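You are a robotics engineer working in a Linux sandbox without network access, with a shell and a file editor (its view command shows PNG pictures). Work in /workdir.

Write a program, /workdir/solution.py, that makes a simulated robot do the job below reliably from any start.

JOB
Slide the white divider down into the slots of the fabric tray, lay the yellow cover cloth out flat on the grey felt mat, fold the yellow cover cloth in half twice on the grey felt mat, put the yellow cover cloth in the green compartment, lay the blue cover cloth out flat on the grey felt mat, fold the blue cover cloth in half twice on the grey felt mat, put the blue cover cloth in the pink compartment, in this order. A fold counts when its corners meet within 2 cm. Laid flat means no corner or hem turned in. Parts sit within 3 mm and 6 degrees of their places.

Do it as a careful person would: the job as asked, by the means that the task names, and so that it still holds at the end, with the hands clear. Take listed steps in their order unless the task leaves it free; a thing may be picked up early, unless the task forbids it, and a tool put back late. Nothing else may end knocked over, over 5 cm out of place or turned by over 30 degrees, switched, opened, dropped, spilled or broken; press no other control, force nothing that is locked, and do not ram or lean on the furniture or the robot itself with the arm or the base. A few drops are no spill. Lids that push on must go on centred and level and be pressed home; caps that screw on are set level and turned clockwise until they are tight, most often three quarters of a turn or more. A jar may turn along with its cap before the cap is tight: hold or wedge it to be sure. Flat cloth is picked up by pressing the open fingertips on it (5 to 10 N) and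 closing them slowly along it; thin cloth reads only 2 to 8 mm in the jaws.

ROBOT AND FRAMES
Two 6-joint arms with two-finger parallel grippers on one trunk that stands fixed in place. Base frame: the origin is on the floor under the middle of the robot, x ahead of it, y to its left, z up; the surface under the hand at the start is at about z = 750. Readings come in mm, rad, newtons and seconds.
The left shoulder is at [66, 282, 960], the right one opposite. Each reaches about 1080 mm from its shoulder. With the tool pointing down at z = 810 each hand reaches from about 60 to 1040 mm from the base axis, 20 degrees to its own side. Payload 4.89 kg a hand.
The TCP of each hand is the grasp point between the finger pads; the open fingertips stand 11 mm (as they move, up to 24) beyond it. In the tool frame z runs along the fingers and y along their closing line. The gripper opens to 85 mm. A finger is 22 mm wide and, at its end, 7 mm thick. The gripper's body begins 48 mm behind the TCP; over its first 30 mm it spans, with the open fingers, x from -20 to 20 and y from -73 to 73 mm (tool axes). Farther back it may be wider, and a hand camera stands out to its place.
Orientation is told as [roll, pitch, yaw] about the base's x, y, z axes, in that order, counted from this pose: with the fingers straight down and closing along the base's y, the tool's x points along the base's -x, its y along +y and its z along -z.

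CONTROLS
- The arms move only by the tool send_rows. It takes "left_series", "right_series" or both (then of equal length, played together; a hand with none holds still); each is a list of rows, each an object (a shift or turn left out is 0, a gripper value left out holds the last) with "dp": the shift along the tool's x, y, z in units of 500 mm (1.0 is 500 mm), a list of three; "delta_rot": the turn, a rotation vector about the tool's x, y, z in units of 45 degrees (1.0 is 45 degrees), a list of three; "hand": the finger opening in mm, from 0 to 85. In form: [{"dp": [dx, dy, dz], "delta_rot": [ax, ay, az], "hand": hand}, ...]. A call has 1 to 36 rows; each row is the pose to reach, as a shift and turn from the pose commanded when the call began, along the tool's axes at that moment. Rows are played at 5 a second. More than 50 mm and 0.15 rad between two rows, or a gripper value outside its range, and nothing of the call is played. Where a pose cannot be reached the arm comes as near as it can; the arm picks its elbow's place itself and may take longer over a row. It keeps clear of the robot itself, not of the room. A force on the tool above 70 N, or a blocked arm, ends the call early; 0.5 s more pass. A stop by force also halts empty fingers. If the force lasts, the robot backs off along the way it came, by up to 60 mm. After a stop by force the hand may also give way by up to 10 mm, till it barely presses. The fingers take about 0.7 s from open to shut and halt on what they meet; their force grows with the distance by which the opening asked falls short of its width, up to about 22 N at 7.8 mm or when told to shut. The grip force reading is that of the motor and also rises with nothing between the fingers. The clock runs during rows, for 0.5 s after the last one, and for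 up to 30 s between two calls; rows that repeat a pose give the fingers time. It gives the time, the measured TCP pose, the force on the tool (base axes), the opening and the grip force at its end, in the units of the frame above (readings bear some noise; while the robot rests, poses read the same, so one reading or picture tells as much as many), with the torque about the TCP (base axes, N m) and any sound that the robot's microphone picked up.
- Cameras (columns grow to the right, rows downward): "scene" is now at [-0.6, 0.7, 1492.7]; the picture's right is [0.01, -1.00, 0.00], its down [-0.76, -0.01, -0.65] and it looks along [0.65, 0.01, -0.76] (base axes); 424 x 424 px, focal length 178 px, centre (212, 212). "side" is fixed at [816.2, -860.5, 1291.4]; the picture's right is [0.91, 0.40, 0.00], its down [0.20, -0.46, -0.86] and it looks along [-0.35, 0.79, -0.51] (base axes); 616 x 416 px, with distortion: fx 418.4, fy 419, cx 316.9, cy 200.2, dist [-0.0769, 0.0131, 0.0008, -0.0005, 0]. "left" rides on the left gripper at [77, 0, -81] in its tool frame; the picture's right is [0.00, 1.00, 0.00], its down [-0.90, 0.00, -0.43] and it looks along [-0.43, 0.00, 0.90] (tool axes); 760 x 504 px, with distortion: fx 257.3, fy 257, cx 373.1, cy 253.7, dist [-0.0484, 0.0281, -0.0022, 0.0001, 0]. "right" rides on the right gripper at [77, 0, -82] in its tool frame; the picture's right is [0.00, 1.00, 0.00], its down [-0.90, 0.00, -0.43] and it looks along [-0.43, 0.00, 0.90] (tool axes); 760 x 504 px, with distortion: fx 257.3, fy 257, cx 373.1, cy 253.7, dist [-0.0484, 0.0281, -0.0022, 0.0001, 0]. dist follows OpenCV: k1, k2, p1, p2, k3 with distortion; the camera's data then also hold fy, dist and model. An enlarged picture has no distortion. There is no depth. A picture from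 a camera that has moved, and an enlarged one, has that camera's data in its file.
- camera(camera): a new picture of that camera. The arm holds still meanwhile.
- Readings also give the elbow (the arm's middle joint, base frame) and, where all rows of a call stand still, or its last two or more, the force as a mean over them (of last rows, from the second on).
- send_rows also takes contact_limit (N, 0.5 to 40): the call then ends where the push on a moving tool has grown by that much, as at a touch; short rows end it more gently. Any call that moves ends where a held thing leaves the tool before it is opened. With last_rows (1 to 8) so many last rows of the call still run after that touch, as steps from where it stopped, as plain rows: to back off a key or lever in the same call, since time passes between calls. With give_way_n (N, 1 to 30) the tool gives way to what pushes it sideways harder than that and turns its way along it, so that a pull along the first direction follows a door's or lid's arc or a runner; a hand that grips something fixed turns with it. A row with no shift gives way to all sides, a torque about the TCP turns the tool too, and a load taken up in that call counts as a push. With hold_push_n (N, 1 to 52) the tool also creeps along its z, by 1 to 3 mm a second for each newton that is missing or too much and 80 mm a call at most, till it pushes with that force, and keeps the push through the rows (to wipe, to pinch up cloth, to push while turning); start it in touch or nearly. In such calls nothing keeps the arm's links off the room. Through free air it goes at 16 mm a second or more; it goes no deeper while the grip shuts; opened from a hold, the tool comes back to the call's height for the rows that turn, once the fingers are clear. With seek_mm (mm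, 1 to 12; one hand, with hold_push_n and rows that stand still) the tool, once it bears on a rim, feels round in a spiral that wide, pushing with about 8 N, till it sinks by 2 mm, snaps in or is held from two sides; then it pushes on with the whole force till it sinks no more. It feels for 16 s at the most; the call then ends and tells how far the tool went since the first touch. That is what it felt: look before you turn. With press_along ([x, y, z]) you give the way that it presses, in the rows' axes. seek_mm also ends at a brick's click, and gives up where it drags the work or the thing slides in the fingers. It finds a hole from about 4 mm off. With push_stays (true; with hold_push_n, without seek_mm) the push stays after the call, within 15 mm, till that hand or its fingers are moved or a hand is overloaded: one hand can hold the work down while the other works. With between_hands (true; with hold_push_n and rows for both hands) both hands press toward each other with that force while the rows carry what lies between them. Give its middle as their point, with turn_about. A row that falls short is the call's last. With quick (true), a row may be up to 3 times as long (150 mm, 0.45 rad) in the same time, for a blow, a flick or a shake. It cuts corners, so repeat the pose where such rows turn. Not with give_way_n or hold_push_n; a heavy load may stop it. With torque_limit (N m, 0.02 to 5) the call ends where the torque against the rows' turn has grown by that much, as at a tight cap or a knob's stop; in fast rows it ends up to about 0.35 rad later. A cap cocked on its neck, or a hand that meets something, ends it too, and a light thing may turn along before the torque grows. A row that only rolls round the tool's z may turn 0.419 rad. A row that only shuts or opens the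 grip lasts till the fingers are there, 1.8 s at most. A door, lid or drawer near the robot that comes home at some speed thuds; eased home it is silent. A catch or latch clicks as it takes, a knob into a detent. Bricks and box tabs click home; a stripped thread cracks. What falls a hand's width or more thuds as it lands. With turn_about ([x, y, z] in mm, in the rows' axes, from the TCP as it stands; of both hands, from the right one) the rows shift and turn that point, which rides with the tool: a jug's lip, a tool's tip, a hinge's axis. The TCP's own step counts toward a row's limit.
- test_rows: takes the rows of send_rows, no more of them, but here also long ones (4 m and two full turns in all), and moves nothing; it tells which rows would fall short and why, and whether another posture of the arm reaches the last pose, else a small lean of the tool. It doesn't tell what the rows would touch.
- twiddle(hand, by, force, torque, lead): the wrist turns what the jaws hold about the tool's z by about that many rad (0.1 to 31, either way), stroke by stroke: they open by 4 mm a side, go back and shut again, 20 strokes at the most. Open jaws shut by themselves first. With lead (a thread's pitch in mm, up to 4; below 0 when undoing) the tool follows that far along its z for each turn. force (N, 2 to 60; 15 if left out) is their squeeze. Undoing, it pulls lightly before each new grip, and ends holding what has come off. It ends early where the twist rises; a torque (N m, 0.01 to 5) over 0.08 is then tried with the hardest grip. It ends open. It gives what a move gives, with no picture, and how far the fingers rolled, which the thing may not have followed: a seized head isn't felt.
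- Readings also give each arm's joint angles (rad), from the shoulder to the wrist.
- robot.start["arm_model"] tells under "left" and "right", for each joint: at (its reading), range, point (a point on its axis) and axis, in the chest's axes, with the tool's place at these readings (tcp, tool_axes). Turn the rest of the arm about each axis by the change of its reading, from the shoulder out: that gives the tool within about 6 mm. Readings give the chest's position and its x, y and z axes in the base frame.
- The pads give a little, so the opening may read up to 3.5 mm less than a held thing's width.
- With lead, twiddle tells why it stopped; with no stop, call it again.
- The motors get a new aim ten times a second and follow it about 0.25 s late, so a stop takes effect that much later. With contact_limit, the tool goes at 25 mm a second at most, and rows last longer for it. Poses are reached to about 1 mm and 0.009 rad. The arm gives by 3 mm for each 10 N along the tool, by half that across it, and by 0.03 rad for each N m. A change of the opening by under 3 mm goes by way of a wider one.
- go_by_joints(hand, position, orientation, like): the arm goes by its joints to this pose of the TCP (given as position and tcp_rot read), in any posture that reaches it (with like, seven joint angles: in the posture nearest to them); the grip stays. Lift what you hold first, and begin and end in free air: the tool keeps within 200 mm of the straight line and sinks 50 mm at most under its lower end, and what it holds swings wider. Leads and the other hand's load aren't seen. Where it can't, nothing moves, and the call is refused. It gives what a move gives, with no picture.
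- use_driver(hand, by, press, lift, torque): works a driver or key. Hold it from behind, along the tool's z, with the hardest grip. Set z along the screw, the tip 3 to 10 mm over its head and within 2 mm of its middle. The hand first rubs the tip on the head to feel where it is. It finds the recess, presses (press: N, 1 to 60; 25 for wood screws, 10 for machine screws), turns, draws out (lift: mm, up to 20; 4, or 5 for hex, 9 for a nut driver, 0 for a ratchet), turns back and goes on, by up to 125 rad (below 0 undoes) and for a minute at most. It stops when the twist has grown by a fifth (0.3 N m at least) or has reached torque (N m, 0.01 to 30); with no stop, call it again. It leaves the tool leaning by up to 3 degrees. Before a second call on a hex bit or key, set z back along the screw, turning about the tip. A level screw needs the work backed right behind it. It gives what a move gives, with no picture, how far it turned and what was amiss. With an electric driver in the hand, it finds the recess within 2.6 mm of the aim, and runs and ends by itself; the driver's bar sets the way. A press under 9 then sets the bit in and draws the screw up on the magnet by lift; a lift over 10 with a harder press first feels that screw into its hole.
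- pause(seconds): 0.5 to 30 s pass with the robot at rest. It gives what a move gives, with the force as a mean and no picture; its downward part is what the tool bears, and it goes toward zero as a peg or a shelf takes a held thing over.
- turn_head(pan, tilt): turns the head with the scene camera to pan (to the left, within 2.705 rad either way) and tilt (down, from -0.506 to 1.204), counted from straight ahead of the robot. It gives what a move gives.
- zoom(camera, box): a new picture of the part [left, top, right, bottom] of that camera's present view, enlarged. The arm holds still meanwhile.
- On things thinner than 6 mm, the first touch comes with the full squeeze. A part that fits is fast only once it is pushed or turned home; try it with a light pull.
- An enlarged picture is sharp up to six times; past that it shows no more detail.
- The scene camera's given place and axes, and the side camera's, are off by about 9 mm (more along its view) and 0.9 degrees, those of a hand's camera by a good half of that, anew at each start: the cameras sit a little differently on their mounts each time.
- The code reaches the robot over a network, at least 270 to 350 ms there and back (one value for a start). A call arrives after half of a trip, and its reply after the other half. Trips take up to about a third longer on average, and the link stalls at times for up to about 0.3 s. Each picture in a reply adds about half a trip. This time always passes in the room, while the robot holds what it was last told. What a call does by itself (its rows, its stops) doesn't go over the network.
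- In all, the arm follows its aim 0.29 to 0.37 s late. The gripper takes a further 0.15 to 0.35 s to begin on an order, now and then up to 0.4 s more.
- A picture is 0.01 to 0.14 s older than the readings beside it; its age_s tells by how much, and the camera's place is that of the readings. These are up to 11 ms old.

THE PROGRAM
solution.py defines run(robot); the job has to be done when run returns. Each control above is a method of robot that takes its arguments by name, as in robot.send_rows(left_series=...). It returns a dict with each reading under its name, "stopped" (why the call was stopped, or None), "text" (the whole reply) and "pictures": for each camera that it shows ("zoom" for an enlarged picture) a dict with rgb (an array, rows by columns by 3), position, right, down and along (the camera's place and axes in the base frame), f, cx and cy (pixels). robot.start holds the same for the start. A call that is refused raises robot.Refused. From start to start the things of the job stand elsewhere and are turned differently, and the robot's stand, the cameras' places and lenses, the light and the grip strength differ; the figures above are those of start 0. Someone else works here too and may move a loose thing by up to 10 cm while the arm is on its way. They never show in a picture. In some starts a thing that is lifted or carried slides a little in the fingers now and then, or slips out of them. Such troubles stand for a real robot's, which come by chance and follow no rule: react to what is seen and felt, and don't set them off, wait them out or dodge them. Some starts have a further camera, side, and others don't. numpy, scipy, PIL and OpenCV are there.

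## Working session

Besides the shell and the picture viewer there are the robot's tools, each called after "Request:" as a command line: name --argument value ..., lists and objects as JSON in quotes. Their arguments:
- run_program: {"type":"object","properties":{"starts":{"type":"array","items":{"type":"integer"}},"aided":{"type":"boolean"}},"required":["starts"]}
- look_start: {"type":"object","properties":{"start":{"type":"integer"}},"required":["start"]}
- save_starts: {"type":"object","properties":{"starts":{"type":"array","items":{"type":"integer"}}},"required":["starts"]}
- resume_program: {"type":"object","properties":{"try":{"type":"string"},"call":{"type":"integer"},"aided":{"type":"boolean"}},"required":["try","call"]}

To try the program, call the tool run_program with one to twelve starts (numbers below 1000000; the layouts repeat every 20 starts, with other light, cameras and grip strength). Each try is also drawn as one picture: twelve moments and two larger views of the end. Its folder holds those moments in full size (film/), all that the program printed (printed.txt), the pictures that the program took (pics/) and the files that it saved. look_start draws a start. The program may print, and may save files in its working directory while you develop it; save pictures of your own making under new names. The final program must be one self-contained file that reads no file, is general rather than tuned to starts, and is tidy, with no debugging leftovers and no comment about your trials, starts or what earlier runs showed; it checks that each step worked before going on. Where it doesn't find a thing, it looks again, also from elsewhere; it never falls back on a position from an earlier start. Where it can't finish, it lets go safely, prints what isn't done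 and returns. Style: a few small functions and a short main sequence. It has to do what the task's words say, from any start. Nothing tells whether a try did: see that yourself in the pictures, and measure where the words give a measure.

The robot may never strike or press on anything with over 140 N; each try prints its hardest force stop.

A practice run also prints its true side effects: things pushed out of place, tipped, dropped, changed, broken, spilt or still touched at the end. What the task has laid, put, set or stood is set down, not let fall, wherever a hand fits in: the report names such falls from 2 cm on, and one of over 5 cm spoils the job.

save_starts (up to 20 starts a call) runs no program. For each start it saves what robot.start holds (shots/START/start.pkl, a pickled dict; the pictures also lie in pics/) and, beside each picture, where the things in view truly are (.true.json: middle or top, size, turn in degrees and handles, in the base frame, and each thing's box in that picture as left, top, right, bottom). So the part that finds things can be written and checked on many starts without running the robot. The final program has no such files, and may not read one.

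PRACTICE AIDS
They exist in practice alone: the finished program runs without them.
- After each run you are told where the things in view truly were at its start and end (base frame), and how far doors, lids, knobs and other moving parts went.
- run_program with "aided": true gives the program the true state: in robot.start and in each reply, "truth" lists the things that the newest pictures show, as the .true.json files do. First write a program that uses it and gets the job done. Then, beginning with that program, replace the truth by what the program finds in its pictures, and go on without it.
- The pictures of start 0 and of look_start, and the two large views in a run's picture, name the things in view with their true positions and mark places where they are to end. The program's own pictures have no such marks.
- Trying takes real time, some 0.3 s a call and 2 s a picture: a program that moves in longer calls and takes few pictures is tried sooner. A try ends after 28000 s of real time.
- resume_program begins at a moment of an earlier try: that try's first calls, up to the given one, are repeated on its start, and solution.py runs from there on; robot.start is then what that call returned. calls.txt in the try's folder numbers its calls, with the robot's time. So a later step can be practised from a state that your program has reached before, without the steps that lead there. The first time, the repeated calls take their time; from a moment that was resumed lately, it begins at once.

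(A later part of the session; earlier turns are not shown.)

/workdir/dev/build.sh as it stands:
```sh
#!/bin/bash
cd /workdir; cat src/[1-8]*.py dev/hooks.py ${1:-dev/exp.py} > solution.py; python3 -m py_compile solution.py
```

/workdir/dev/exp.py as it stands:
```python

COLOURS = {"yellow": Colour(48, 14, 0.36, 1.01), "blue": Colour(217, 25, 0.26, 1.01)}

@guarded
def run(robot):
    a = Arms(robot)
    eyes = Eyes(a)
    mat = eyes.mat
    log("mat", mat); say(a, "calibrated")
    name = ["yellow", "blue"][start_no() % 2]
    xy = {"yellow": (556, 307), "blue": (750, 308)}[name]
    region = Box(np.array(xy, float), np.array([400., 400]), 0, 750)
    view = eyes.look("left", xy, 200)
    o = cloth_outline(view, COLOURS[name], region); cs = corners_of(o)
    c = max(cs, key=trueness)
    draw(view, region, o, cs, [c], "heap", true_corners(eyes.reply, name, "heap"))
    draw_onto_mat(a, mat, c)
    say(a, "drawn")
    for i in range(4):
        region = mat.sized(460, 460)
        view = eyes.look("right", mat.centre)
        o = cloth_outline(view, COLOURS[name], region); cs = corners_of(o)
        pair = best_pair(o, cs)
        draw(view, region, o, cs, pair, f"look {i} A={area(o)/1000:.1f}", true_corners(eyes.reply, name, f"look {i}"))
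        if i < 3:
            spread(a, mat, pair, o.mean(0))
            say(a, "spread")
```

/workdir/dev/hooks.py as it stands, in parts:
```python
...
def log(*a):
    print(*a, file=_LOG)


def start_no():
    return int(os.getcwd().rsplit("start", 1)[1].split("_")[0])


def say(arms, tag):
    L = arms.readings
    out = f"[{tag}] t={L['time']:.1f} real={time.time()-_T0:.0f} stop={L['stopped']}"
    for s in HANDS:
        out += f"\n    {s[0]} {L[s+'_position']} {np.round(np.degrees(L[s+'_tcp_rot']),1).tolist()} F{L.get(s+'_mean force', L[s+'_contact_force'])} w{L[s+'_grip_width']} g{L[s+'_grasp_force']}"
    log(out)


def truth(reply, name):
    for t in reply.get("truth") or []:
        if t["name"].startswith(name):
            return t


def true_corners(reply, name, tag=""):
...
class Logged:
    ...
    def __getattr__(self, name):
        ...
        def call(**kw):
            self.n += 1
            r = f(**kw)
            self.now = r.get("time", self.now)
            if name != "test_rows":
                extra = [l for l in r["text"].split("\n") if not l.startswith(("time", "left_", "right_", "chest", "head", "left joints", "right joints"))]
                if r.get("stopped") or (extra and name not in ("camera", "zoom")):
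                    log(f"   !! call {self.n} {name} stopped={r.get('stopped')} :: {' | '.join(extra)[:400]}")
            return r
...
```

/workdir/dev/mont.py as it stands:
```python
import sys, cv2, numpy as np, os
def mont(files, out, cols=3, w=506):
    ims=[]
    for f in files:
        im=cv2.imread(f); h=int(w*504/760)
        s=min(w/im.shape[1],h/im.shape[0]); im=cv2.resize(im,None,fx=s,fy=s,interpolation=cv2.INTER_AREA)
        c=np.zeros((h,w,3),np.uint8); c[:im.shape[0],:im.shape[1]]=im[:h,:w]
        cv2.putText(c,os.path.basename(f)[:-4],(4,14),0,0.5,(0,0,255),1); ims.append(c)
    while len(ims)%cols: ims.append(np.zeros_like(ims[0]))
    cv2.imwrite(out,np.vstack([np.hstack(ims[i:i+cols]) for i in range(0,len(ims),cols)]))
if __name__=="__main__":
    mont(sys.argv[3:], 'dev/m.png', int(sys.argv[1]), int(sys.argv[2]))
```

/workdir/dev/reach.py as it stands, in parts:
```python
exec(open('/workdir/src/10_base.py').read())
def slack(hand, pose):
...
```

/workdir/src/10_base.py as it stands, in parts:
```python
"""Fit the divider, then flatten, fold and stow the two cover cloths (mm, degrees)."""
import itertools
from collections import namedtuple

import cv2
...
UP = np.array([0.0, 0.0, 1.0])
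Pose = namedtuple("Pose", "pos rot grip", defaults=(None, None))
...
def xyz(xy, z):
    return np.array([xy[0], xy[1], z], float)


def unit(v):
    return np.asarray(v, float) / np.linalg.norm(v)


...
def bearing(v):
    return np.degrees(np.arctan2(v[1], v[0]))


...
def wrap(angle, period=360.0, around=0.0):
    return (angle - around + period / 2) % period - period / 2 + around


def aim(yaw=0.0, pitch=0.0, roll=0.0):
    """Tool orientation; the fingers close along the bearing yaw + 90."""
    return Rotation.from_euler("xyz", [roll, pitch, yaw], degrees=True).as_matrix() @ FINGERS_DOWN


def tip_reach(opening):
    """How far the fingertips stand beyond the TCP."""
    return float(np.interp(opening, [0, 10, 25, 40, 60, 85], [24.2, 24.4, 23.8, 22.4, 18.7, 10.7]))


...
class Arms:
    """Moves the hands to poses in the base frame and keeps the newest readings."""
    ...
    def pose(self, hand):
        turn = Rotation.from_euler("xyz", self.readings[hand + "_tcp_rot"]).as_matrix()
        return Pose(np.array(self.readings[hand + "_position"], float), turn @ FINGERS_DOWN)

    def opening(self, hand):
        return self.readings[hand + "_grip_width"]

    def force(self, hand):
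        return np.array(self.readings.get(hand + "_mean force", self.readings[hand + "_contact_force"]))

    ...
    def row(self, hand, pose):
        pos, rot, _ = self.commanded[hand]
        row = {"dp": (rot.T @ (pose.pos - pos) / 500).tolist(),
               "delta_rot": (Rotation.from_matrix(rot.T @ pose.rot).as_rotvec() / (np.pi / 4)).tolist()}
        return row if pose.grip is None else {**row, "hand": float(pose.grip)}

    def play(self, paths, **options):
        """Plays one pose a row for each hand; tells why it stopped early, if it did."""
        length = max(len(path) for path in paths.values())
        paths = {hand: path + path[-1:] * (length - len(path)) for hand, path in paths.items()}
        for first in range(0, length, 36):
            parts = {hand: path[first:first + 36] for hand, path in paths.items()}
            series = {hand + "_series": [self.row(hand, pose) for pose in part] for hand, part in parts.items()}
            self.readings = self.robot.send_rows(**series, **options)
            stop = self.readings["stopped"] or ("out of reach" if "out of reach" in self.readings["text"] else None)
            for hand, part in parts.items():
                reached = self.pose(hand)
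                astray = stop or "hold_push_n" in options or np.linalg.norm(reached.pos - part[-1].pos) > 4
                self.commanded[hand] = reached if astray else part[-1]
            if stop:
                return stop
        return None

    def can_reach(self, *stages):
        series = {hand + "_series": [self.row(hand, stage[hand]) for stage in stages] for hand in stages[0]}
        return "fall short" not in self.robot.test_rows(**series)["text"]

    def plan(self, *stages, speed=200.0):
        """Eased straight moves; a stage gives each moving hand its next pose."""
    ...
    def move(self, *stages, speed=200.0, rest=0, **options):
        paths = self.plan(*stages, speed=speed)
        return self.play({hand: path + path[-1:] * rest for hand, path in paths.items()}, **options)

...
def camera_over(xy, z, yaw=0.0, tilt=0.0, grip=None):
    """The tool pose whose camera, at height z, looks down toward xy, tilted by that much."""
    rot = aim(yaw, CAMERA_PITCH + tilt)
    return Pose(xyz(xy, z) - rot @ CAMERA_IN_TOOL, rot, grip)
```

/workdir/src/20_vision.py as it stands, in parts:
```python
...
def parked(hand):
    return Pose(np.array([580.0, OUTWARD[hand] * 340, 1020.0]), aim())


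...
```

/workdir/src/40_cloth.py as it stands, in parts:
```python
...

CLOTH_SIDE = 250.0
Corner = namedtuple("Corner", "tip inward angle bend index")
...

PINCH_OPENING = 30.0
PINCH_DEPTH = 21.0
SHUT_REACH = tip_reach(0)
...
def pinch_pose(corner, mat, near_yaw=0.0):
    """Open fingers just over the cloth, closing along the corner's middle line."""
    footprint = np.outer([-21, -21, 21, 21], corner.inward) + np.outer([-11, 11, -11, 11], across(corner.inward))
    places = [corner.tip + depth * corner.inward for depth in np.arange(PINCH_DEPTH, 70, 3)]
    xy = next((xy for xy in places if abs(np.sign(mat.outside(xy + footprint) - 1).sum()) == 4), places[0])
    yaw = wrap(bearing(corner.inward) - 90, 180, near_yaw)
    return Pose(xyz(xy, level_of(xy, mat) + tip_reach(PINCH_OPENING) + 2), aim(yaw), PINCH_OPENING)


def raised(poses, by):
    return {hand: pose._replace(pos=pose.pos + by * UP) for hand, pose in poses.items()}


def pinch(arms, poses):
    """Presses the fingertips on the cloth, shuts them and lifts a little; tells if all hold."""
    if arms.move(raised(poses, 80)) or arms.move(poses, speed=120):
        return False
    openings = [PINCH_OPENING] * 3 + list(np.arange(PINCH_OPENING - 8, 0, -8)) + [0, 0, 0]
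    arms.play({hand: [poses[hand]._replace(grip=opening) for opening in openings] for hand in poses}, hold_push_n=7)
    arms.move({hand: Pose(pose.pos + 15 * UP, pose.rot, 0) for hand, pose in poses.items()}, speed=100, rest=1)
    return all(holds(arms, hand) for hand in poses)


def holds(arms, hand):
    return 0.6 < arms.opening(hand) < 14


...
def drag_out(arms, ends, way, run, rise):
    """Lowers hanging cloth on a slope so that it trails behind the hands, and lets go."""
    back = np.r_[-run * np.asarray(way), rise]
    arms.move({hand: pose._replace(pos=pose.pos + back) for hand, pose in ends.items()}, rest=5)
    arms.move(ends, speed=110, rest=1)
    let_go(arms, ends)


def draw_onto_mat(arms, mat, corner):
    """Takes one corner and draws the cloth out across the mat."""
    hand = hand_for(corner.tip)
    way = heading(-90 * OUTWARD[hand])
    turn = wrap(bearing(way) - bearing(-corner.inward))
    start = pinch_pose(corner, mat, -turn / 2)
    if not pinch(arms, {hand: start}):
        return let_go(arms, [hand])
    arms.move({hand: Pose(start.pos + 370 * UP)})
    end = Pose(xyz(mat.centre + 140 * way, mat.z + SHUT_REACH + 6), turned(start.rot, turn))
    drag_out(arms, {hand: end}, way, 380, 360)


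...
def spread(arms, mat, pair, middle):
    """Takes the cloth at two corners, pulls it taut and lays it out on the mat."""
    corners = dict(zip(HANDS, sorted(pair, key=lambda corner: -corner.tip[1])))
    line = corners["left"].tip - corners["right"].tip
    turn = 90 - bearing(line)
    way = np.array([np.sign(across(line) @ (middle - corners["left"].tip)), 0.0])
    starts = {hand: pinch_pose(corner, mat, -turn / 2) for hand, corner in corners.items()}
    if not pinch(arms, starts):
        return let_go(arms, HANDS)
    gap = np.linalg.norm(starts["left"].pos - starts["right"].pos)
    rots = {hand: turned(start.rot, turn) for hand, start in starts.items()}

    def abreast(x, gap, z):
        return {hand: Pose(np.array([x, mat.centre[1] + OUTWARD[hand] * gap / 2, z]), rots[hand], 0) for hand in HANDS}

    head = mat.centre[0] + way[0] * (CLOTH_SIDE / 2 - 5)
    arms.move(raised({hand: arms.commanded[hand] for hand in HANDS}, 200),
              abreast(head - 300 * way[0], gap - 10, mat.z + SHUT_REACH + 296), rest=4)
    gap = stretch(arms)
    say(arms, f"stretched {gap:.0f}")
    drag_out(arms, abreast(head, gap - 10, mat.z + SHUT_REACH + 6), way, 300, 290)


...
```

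View /workdir/dev/m.png

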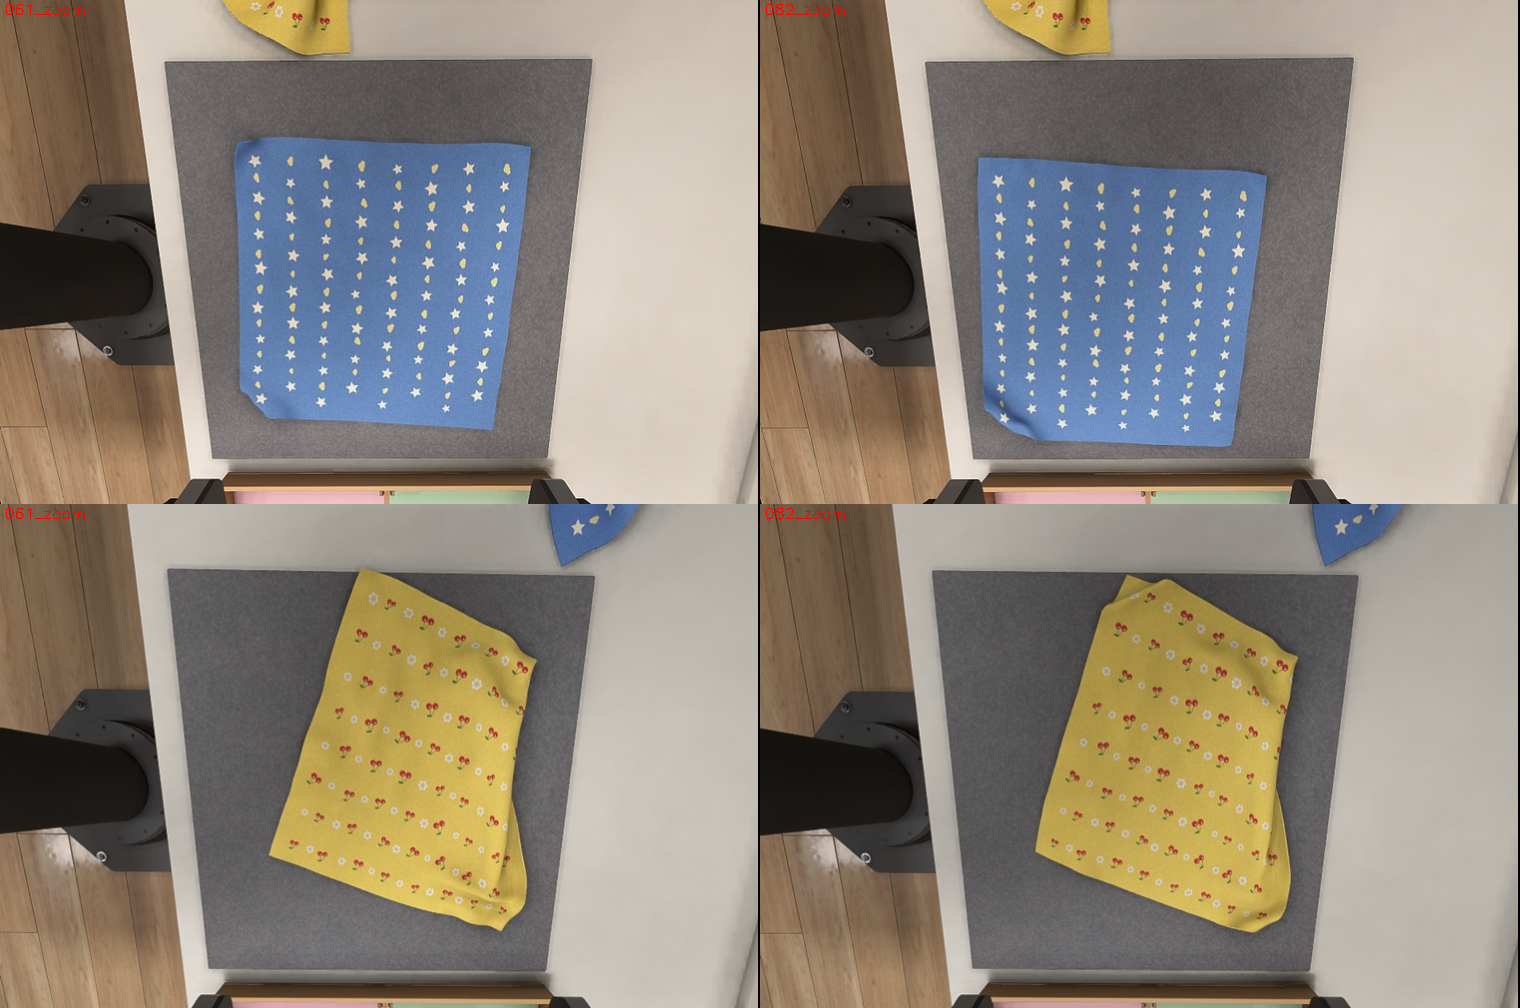

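```bash
cd /workdir; cat > dev/exp2.py <<'EOF'

_K = [0]
def snap(a, hand, tag):
    r = a.robot.zoom(camera=hand, box=[273, 225, 473, 357])
    im = np.ascontiguousarray(r["pictures"]["zoom"]["rgb"][..., ::-1])
    _K[0] += 1
    cv2.putText(im, f"{tag} w{a.opening(hand)} z{a.pose(hand).pos[2]:.1f} F{a.force(hand)[2]:.1f}", (4, 40), 0, 1.1, (0, 0, 255), 2)
    cv2.imwrite(f"s{_K[0]:02d}.png", im)
    say(a, tag); true_corners(r, "blue")

@guarded
def run(robot):
    a = Arms(robot)
    hand = "right"
    for depth, w in ((21, 30), (32, 40)):
        a.move({hand: camera_over((720, -140), 1000, 0, -10, 85), "left": parked("left")})
        c = true_corners(robot.camera(camera=hand), "blue")
        inward = unit(unit((c[1] - c[0])[:2]) + unit((c[3] - c[0])[:2]))
        p = Pose(xyz(c[0, :2] + depth * inward, 754 + tip_reach(w) + 2), aim(wrap(bearing(inward) - 90, 180)), w)
        a.move(raised({hand: p}, 60)); a.move({hand: p}, speed=100)
        snap(a, hand, "over")
        for g in (w, w - 10, w - 20, 0):
            a.play({hand: [a.commanded[hand]._replace(grip=g)] * 3}, hold_push_n=7, push_stays=True)
            snap(a, hand, f"g{g}")
        a.move({hand: Pose(p.pos + 10 * UP, None, 0)}); snap(a, hand, "lift10")
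        a.move({hand: Pose(p.pos + 30 * UP, None, 0)}); snap(a, hand, "lift30")
        a.move({hand: Pose(None, None, 30)}, rest=3); snap(a, hand, "open")
EOF
dev/build.sh dev/exp2.py
```

```text
(no output)
```

Request:
resume_program --try "011_start1" --call 44 --aided true

```text
start 1: the program ran to its end; ended at 178 s after 38 calls; force stops 0; side effects: none; picture: runs/012_start1/film.png
truly, at the start (base frame, mm): white divider middle [688.0, -492.0, 779.0], turned -10.0 degrees; yellow cover cloth middle [556.0, 307.0, 767.0], its own corners [[517.0, 301.0, 752.0], [539.0, 397.0, 751.0], [505.0, 247.0, 774.0], [600.0, 182.0, 751.0]], 27% lying open; grey felt mat top [625.0, -15.0, 754.0], turned -90.0 degrees; green compartment top [723.0, -315.0, 757.0], turned -90.0 degrees; blue cover cloth middle [750.0, 308.0, 766.0], its own corners [[645.0, 336.0, 751.0], [712.0, 268.0, 751.0], [785.0, 183.0, 751.0], [804.0, 389.0, 751.0]], 35% lying open; pink compartment top [544.0, -315.0, 757.0], turned -90.0 degrees; fabric tray middle [633.0, -315.0, 770.0], turned -90.0 degrees; slotted stand middle [688.0, -492.0, 760.0], turned -100.0 degrees
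truly, at the end (base frame, mm): white divider middle [688.0, -492.0, 779.0], turned -10.0 degrees; yellow cover cloth middle [556.0, 307.0, 767.0], its own corners [[517.0, 301.0, 752.0], [539.0, 397.0, 751.0], [505.0, 247.0, 774.0], [600.0, 182.0, 751.0]], 27% lying open; grey felt mat top [625.0, -15.0, 754.0], turned -90.0 degrees; green compartment top [723.0, -315.0, 757.0], turned -90.0 degrees; blue cover cloth middle [636.0, -41.0, 756.0], its own corners [[765.0, -180.0, 755.0], [774.0, 86.0, 764.0], [512.0, 95.0, 771.0], [522.0, -141.0, 755.0]], 96% lying open; pink compartment top [544.0, -315.0, 757.0], turned -90.0 degrees; fabric tray middle [633.0, -315.0, 770.0], turned -90.0 degrees; slotted stand middle [688.0, -492.0, 760.0], turned -100.0 degrees
truly, parts that move: light switch rocker turns from -7 (shut) to 7 (open) degrees: 7 at the start, 7 to 7 on the way, 7 at the end; door lever turns from 0 (shut) to 40 (open) degrees: -0 at the start, -0 to -0 on the way, -0 at the end
```

```bash
cd /workdir; grep -v "^    l" runs/012_start1/log.txt | cut -c1-150; python3 dev/mont.py 4 400 runs/012_start1/s*.png
```

```text
   TRUTH  blue [[751, -170, 755], [764, 104, 765], [501, 105, 775], [503, -131, 755]] 0.98 top 775.0 sides [274, 263, 237, 251]
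[over] t=131.3 real=275 stop=None
    r [737.2, -153.6, 779.1] [0.0, 0.4, 39.2] F[-0.1, -0.3, 2.2] w30.1 g0.1
   TRUTH  blue [[751, -170, 754], [764, 104, 765], [501, 105, 775], [503, -131, 755]] 0.98 top 775.0 sides [275, 263, 237, 251]
[g30] t=133.5 real=282 stop=None
    r [737.1, -153.6, 779.0] [0.0, 0.4, 39.2] F[-1.13, -0.32, 5.27] w30.1 g0.1
   TRUTH  blue [[751, -170, 754], [764, 104, 765], [501, 105, 775], [503, -131, 755]] 0.98 top 775.0 sides [275, 263, 237, 251]
[g20] t=136.0 real=290 stop=None
    r [737.6, -153.5, 779.5] [-0.1, 0.3, 39.2] F[-0.82, -0.08, 7.65] w21.3 g2.1
   TRUTH  blue [[748, -166, 754], [764, 102, 765], [501, 105, 775], [504, -131, 755]] 0.99 top 775.0 sides [269, 263, 237, 246]
[g10] t=138.6 real=299 stop=None
    r [737.3, -153.8, 779.5] [-0.2, 0.0, 39.2] F[-0.17, 0.95, 7.12] w10.3 g1.1
   TRUTH  blue [[745, -162, 754], [767, 96, 764], [501, 107, 770], [508, -132, 755]] 0.97 top 770.0 sides [259, 266, 240, 239]
[g0] t=145.5 real=315 stop=None
    r [737.4, -153.7, 779.4] [-0.1, 0.0, 39.2] F[1.51, -0.07, 6.72] w1.8 g1.9
   TRUTH  blue [[742, -159, 754], [769, 94, 764], [503, 105, 770], [511, -133, 755]] 0.97 top 770.0 sides [255, 266, 239, 232]
[lift10] t=147.2 real=319 stop=None
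    r [737.1, -153.6, 785.5] [0.0, 0.1, 39.2] F[0.7, -0.6, 0.0] w0.7 g0.1
   TRUTH  blue [[751, -172, 755], [769, 94, 764], [503, 105, 770], [511, -133, 755]] 0.98 top 770.0 sides [267, 266, 239, 243]
[lift30] t=149.0 real=322 stop=None
    r [736.6, -153.6, 804.8] [0.0, 0.1, 39.2] F[0.8, 0.2, 0.6] w0.7 g0.1
   TRUTH  blue [[751, -172, 755], [769, 94, 764], [503, 105, 770], [511, -133, 755]] 0.98 top 770.0 sides [267, 266, 239, 243]
[open] t=151.9 real=325 stop=None
    r [736.6, -153.6, 805.2] [0.0, 0.1, 39.2] F[-0.01, 0.0, 0.0] w29.8 g0.0
   TRUTH  blue [[751, -172, 755], [769, 94, 764], [503, 105, 770], [511, -133, 755]] 0.98 top 770.0 sides [267, 266, 239, 243]
   TRUTH  blue [[751, -172, 755], [769, 94, 764], [503, 105, 770], [511, -133, 755]] 0.98 top 770.0 sides [267, 266, 239, 243]
[over] t=160.0 real=335 stop=None
    r [732.0, -147.6, 779.5] [0.0, 0.2, 38.6] F[-0.9, 0.0, -0.1] w40.5 g0.2
   TRUTH  blue [[751, -172, 755], [769, 94, 764], [503, 105, 770], [511, -133, 755]] 0.98 top 770.0 sides [267, 266, 239, 243]
[g40] t=163.0 real=344 stop=None
    r [732.2, -147.7, 777.6] [-0.1, 0.1, 38.6] F[-2.38, -0.69, 8.14] w41.1 g1.6
   TRUTH  blue [[751, -172, 754], [769, 94, 764], [503, 105, 770], [511, -133, 755]] 0.98 top 770.0 sides [267, 266, 239, 243]
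[g30] t=165.5 real=351 stop=None
    r [732.7, -147.9, 778.9] [-0.2, -0.1, 38.5] F[0.78, -0.95, 7.17] w29.9 g1.6
   TRUTH  blue [[749, -168, 754], [769, 93, 764], [504, 103, 770], [514, -134, 755]] 0.97 top 770.0 sides [262, 265, 238, 237]
[g20] t=168.2 real=360 stop=None
    r [732.6, -147.9, 779.4] [-0.4, -0.2, 38.5] F[0.82, -0.45, 7.35] w21.1 g2.6
   TRUTH  blue [[746, -164, 754], [771, 90, 764], [507, 100, 770], [517, -136, 755]] 0.95 top 770.0 sides [255, 264, 237, 231]
[g0] t=171.4 real=373 stop=None
    r [732.7, -148.1, 779.7] [-0.4, -0.2, 38.5] F[0.31, -1.81, 7.27] w1.9 g21.4
   TRUTH  blue [[739, -156, 754], [774, 86, 764], [512, 95, 771], [521, -141, 755]] 0.94 top 771.0 sides [245, 262, 237, 219]
[lift10] t=173.1 real=384 stop=None
    r [729.8, -146.9, 784.6] [-0.2, -0.1, 38.5] F[-0.5, 0.3, 0.0] w1.9 g20.9
   TRUTH  blue [[753, -162, 755], [774, 86, 764], [512, 95, 771], [521, -141, 755]] 0.94 top 771.0 sides [249, 262, 237, 233]
[lift30] t=174.8 real=393 stop=None
    r [731.5, -146.3, 808.4] [-0.2, -0.1, 38.5] F[-0.9, 0.0, -0.4] w1.0 g20.7
   TRUTH  blue [[765, -151, 756], [774, 86, 764], [512, 95, 771], [522, -141, 755]] 0.94 top 791.0 sides [237, 262, 237, 243]
[open] t=177.6 real=399 stop=None
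    r [731.4, -146.4, 808.4] [-0.1, -0.1, 38.5] F[-0.2, 0.19, -0.14] w29.8 g0.0
   TRUTH  blue [[765, -180, 755], [774, 86, 764], [512, 95, 771], [522, -141, 755]] 0.96 top 771.0 sides [266, 262, 237, 246]
```

View /workdir/dev/m.png

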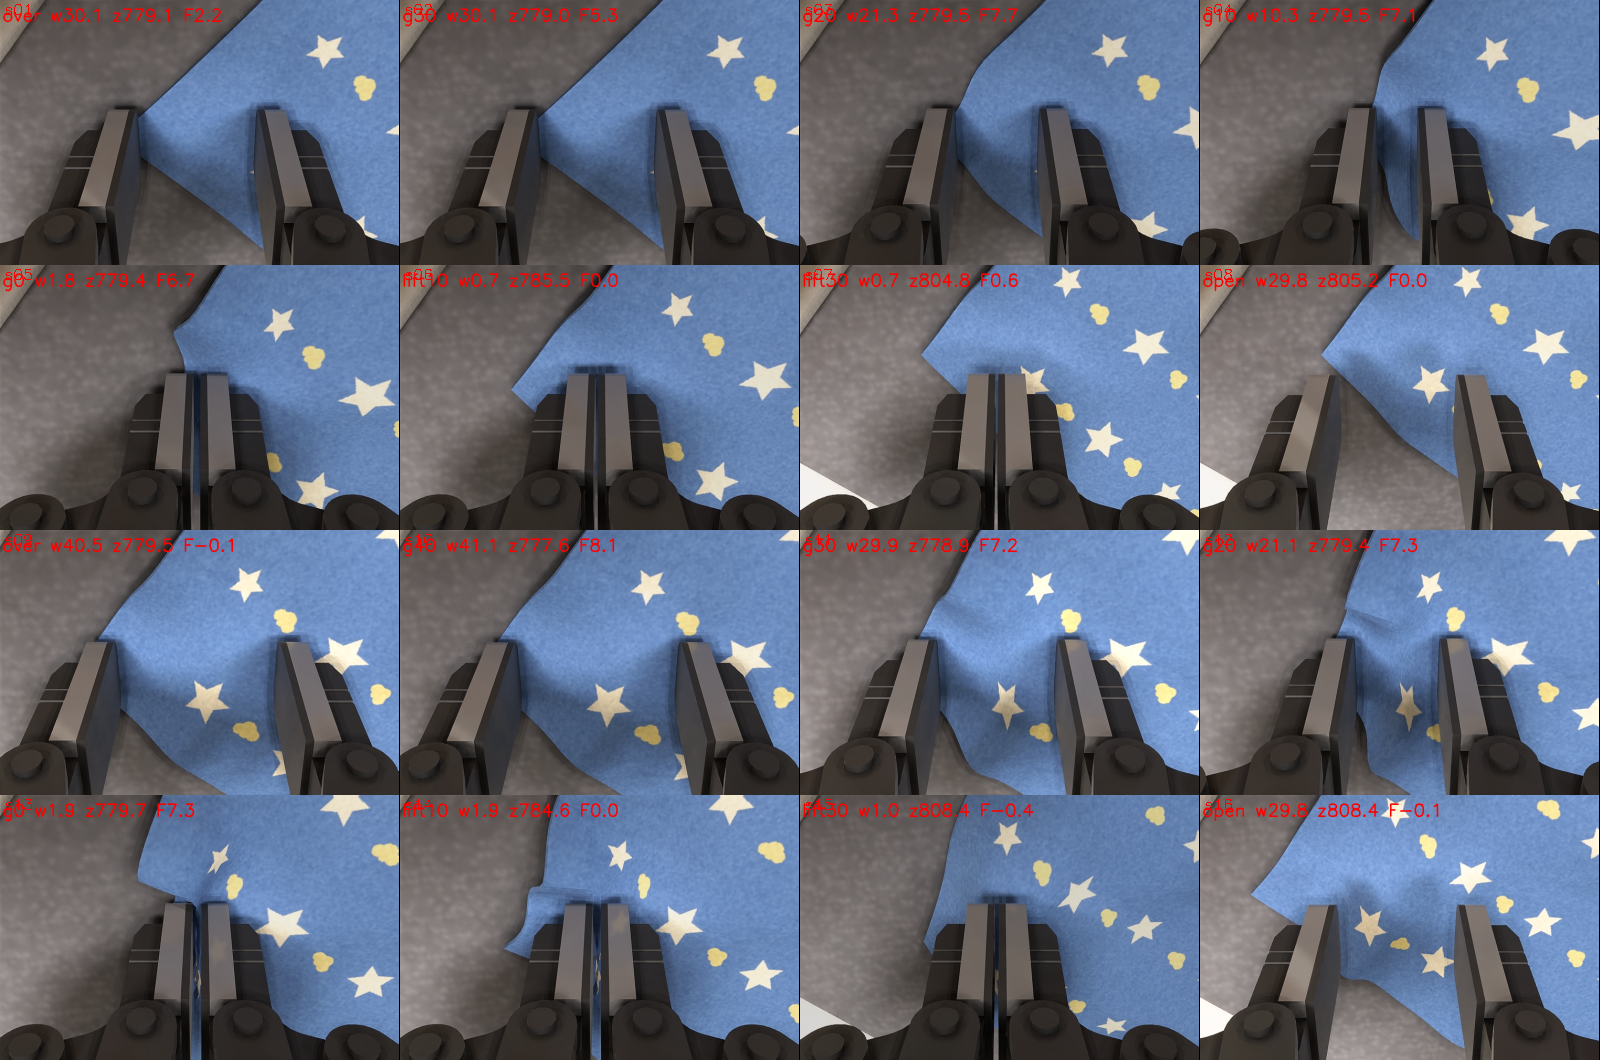

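```bash
cd /workdir; cat > dev/exp2.py <<'EOF'

@guarded
def run(robot):
    a = Arms(robot)
    hand = "right"
    p = Pose(np.array([620., -60, 754 + 24]), aim(), 40)
    a.move(raised({hand: p}, 60))
    def st(): return f"w{a.opening(hand)} g{a.readings[hand+'_grasp_force']} z{a.pose(hand).pos[2]}"
    for push in (7, 0):
      for seq in ([30, 20, 10, 0, 0, 0], [32, 24, 16, 8, 0, 0, 0], [20, 0, 0, 0], [0, 0, 0], [36, 32, 28, 24, 20, 16, 12, 0, 0, 0], [30, 20, 0], [35,30,25,20,15,10,5,0]):
        out = []
        for rep in range(3):
            a.move({hand: p._replace(pos=p.pos + (1 if push else 15) * UP)}, rest=3)
            t0 = a.readings["time"]
            a.play({hand: [a.commanded[hand]._replace(grip=g) for g in [40] * 3 + seq]}, **({"hold_push_n": push} if push else {}))
            s = f"{a.readings['time']-t0:.1f}s {st()}"
            a.move({hand: Pose(p.pos + 15 * UP, None, 0)}, rest=2)
            out.append(s + " -> " + st()[:-7])
        log(push, seq); [log("      ", o) for o in out]
EOF
dev/build.sh dev/exp2.py
```

```text
(no output)
```

Request:
run_program --starts '[1]' --aided true

```text
start 1: the program ran to its end; ended at 321 s after 127 calls; force stops 0; side effects: none; picture: runs/013_start1/film.png
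truly, at the start (base frame, mm): white divider middle [688.0, -492.0, 779.0], turned -10.0 degrees; yellow cover cloth middle [556.0, 307.0, 767.0], its own corners [[517.0, 301.0, 752.0], [539.0, 397.0, 751.0], [505.0, 247.0, 774.0], [600.0, 182.0, 751.0]], 27% lying open; grey felt mat top [625.0, -15.0, 754.0], turned -90.0 degrees; green compartment top [723.0, -315.0, 757.0], turned -90.0 degrees; blue cover cloth middle [750.0, 308.0, 766.0], its own corners [[645.0, 336.0, 751.0], [712.0, 268.0, 751.0], [785.0, 183.0, 751.0], [804.0, 389.0, 751.0]], 35% lying open; pink compartment top [544.0, -315.0, 757.0], turned -90.0 degrees; fabric tray middle [633.0, -315.0, 770.0], turned -90.0 degrees; slotted stand middle [688.0, -492.0, 760.0], turned -100.0 degrees
truly, at the end (base frame, mm): white divider middle [688.0, -492.0, 779.0], turned -10.0 degrees; yellow cover cloth middle [556.0, 307.0, 767.0], its own corners [[517.0, 301.0, 752.0], [539.0, 397.0, 751.0], [505.0, 247.0, 774.0], [600.0, 182.0, 751.0]], 27% lying open; grey felt mat top [625.0, -15.0, 754.0], turned -90.0 degrees; green compartment top [723.0, -315.0, 757.0], turned -90.0 degrees; blue cover cloth middle [750.0, 308.0, 766.0], its own corners [[645.0, 336.0, 751.0], [712.0, 268.0, 751.0], [785.0, 183.0, 751.0], [804.0, 389.0, 751.0]], 35% lying open; pink compartment top [544.0, -315.0, 757.0], turned -90.0 degrees; fabric tray middle [633.0, -315.0, 770.0], turned -90.0 degrees; slotted stand middle [688.0, -492.0, 760.0], turned -100.0 degrees
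```

```bash
cd /workdir; cat runs/013_start1/log.txt | cut -c1-150
```

```text
   !! call 4 send_rows stopped=stopped in row 3 (right hand): the held thing left the tool; the commanded pose is now the measured one :: stopped in r
   !! call 7 send_rows stopped=stopped in row 3 (right hand): the held thing left the tool; the commanded pose is now the measured one :: stopped in r
   !! call 10 send_rows stopped=stopped in row 3 (right hand): the held thing left the tool; the commanded pose is now the measured one :: stopped in 
7 [30, 20, 10, 0, 0, 0]
       4.9s w0.1 g17.0 z777.8 -> w0.1 g17.4
       3.8s w0.0 g17.5 z777.8 -> w0.0 g17.2
       4.4s w0.1 g17.1 z777.6 -> w0.1 g17.7
7 [32, 24, 16, 8, 0, 0, 0]
       9.2s w0.3 g5.5 z777.9 -> w0.3 g5.3
       3.6s w0.0 g15.9 z778.1 -> w0.0 g15.8
       4.8s w0.0 g15.2 z777.8 -> w0.0 g14.8
   !! call 22 send_rows stopped=stopped in row 3 (right hand): the held thing left the tool; the commanded pose is now the measured one :: stopped in 
   !! call 25 send_rows stopped=stopped in row 3 (right hand): the held thing left the tool; the commanded pose is now the measured one :: stopped in 
   !! call 28 send_rows stopped=stopped in row 3 (right hand): the held thing left the tool; the commanded pose is now the measured one :: stopped in 
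7 [20, 0, 0, 0]
       3.4s w0.0 g16.7 z777.9 -> w0.0 g17.1
       3.8s w0.0 g15.0 z777.6 -> w0.0 g15.1
       3.4s w0.0 g16.5 z777.7 -> w0.0 g17.1
   !! call 34 send_rows stopped=stopped in row 3 (right hand): the held thing left the tool; the commanded pose is now the measured one :: stopped in 
7 [0, 0, 0]
       2.8s w0.0 g16.9 z777.8 -> w0.0 g16.8
       5.1s w0.2 g16.9 z777.9 -> w0.2 g16.9
       2.6s w0.2 g16.8 z777.6 -> w0.2 g16.6
   !! call 42 send_rows stopped=stopped in row 9 (right hand): the held thing left the tool; the commanded pose is now the measured one :: stopped in 
   !! call 46 send_rows stopped=stopped in row 3 (right hand): the held thing left the tool; the commanded pose is now the measured one :: stopped in 
7 [36, 32, 28, 24, 20, 16, 12, 0, 0, 0]
       5.5s w0.3 g17.0 z777.8 -> w0.3 g16.3
       3.8s w14.8 g0.4 z778.2 -> w0.2 g17.1
       4.2s w0.0 g17.1 z777.8 -> w0.0 g16.8
   !! call 49 send_rows stopped=stopped in row 3 (right hand): the held thing left the tool; the commanded pose is now the measured one :: stopped in 
   !! call 52 send_rows stopped=stopped in row 3 (right hand): the held thing left the tool; the commanded pose is now the measured one :: stopped in 
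   !! call 55 send_rows stopped=stopped in row 3 (right hand): the held thing left the tool; the commanded pose is now the measured one :: stopped in 
7 [30, 20, 0]
       3.0s w0.0 g15.2 z777.6 -> w0.0 g15.5
       3.6s w0.2 g17.0 z777.7 -> w0.2 g17.1
       3.6s w0.1 g17.1 z778.0 -> w0.1 g16.5
   !! call 63 send_rows stopped=stopped in row 10 (right hand): the held thing left the tool; the commanded pose is now the measured one :: stopped in
7 [35, 30, 25, 20, 15, 10, 5, 0]
       6.0s w0.1 g17.5 z777.8 -> w0.1 g17.1
       4.0s w0.2 g15.5 z778.0 -> w0.2 g15.4
       4.4s w5.2 g0.0 z778.3 -> w0.0 g15.5
0 [30, 20, 10, 0, 0, 0]
       3.0s w0.1 g16.6 z792.8 -> w0.1 g17.6
       3.8s w0.0 g16.9 z792.8 -> w0.0 g17.4
       3.8s w0.1 g16.9 z792.8 -> w0.1 g16.9
0 [32, 24, 16, 8, 0, 0, 0]
       3.7s w0.0 g17.0 z792.8 -> w0.0 g17.3
       4.2s w0.0 g16.5 z792.8 -> w0.0 g16.8
       3.2s w0.0 g17.1 z792.8 -> w0.0 g16.6
0 [20, 0, 0, 0]
       3.6s w0.1 g17.2 z792.8 -> w0.1 g16.8
       3.0s w0.0 g17.0 z792.8 -> w0.0 g17.2
       3.0s w0.0 g17.1 z792.8 -> w0.0 g17.1
0 [0, 0, 0]
       2.8s w0.0 g16.7 z792.8 -> w0.0 g16.5
       2.6s w0.0 g17.1 z792.8 -> w0.0 g16.6
       2.8s w0.2 g16.2 z792.8 -> w0.2 g16.9
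0 [36, 32, 28, 24, 20, 16, 12, 0, 0, 0]
       4.6s w0.0 g15.7 z792.8 -> w0.0 g15.4
       4.1s w0.1 g16.7 z792.8 -> w0.1 g17.1
       4.0s w0.0 g17.1 z792.8 -> w0.0 g17.0
0 [30, 20, 0]
       3.0s w0.0 g16.3 z792.8 -> w0.0 g16.7
       3.1s w0.1 g17.4 z792.8 -> w0.1 g17.1
       3.0s w0.0 g16.6 z792.8 -> w0.0 g17.3
0 [35, 30, 25, 20, 15, 10, 5, 0]
       3.4s w0.0 g15.5 z792.8 -> w0.0 g15.4
       3.6s w0.0 g16.8 z792.8 -> w0.0 g16.7
       5.4s w0.0 g16.8 z792.8 -> w0.0 g16.9
```

```bash
cd /workdir; python3 - <<'EOF'
s=open('src/10_base.py').read()
a=s.index("        for first in range(0, length, 36):"); b=s.index("    def can_reach")
s=s[:a]+'''        done = 0
        while done < length:
            parts = {hand: path[done:done + 36] for hand, path in paths.items()}
            series = {hand + "_series": [self.row(hand, pose) for pose in part] for hand, part in parts.items()}
            self.readings = self.robot.send_rows(**series, **options)
            stop = self.readings["stopped"] or ("out of reach" if "out of reach" in self.readings["text"] else None)
            for hand, part in parts.items():
                reached = self.pose(hand)
                astray = stop or "hold_push_n" in options or np.linalg.norm(reached.pos - part[-1].pos) > 4
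                self.commanded[hand] = reached if astray else part[-1]
            if stop and "left the tool" in stop:
                done += int(re.search(r"row (\\d+)", stop).group(1))
                paths = self.rejoined({hand: path[min(done, length - 1):] for hand, path in paths.items()})
                return self.play(paths, **options) if done < length else None
            if stop:
                return stop
            done += 36
        return None

    def rejoined(self, paths):
        """The paths, led into from where the hands are now."""
        lead = self.plan({hand: path[0] for hand, path in paths.items()})
        return {hand: lead[hand] + path[1:] for hand, path in paths.items()}

'''+s[b:]
s=s.replace("import itertools\n","import itertools\nimport re\n")
open('src/10_base.py','w').write(s)
s=open('src/40_cloth.py').read()
s=s.replace("CLOTH_SIDE = 250.0","CLOTH_SIDE = 275.0")
s=s.replace("PINCH_OPENING = 30.0\nPINCH_DEPTH = 21.0","PINCH_OPENING = 40.0\nPINCH_DEPTH = 30.0\nCLOSING = [30, 20]\nRELEASE = 25.0")
s=s.replace("[PINCH_OPENING] * 3 + list(np.arange(PINCH_OPENING - 8, 0, -8)) + [0, 0, 0]","[PINCH_OPENING] * 3 + CLOSING + [0, 0]")
s=s.replace("np.outer([-21, -21, 21, 21], corner.inward)","np.outer([-1, -1, 1, 1], corner.inward) * (PINCH_OPENING / 2 + 6)")
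s=s.replace("mat.z + SHUT_REACH + 6","mat.z + SHUT_REACH + RELEASE").replace("way, 300, 290)","way, 300, 296 - RELEASE)").replace("way, 380, 360)","way, 380, 385 - RELEASE)")
s=s.replace("Pose(start.pos + 370 * UP)","Pose(start.pos + 385 * UP)")
s=s.replace("(CLOTH_SIDE / 2 - 5)","(CLOTH_SIDE / 2 - 15)")
s=s.replace('''    arms.move({hand: Pose(pose.pos + 15 * UP, pose.rot, 0) for hand, pose in poses.items()}, speed=100, rest=1)
''','''    say(arms, "pinched")
    arms.move({hand: Pose(pose.pos + 50 * UP, pose.rot, 0) for hand, pose in poses.items()}, speed=100, rest=1)
    say(arms, "lifted")
''')
s=s.replace("0.6 < arms.opening(hand) < 14","0.5 < arms.opening(hand) < 14")
s=s.replace('''    arms.move(ends, speed=110, rest=1)
''','''    arms.move(ends, speed=110, rest=1)
    say(arms, "dragged")
''')
open('src/40_cloth.py','w').write(s)
s=open('dev/hooks.py').read()
s=s.replace('''log(f"   !! call {self.n} {name} stopped={r.get('stopped')} :: {' | '.join(extra)[:400]}")''','''log(f"   !! call {self.n} {name} :: {' | '.join(extra)[:130]}")''')
open('dev/hooks.py','w').write(s)
s=open('dev/exp.py').read()
s=s.replace('''    a = Arms(robot)
''','''    global PINCH_OPENING, PINCH_DEPTH, CLOSING, RELEASE
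    k = start_no()
    PINCH_DEPTH, PINCH_OPENING, CLOSING = [(30, 40, [30, 20]), (30, 40, []), (36, 50, [35, 20]), (22, 50, [35, 20])][k % 4]
    RELEASE = [6, 25, 40][k // 4 % 3]
    a = Arms(robot)
''').replace("start_no() % 2","(k + k // 4) % 2").replace("range(4)","range(7)").replace("i < 3","i < 6")
s=s.replace('''        if i < 6:''','''        tc = np.array(truth(eyes.reply, name)["own_corners"])
        log("PAIR", [(int(c.angle), int(np.linalg.norm(tc[:, :2] - c.tip, axis=1).min())) for c in sorted(pair, key=lambda c: -c.tip[1])])
        if i < 6:''')
open('dev/exp.py','w').write(s)
EOF
dev/build.sh
```

```text
(no output)
```

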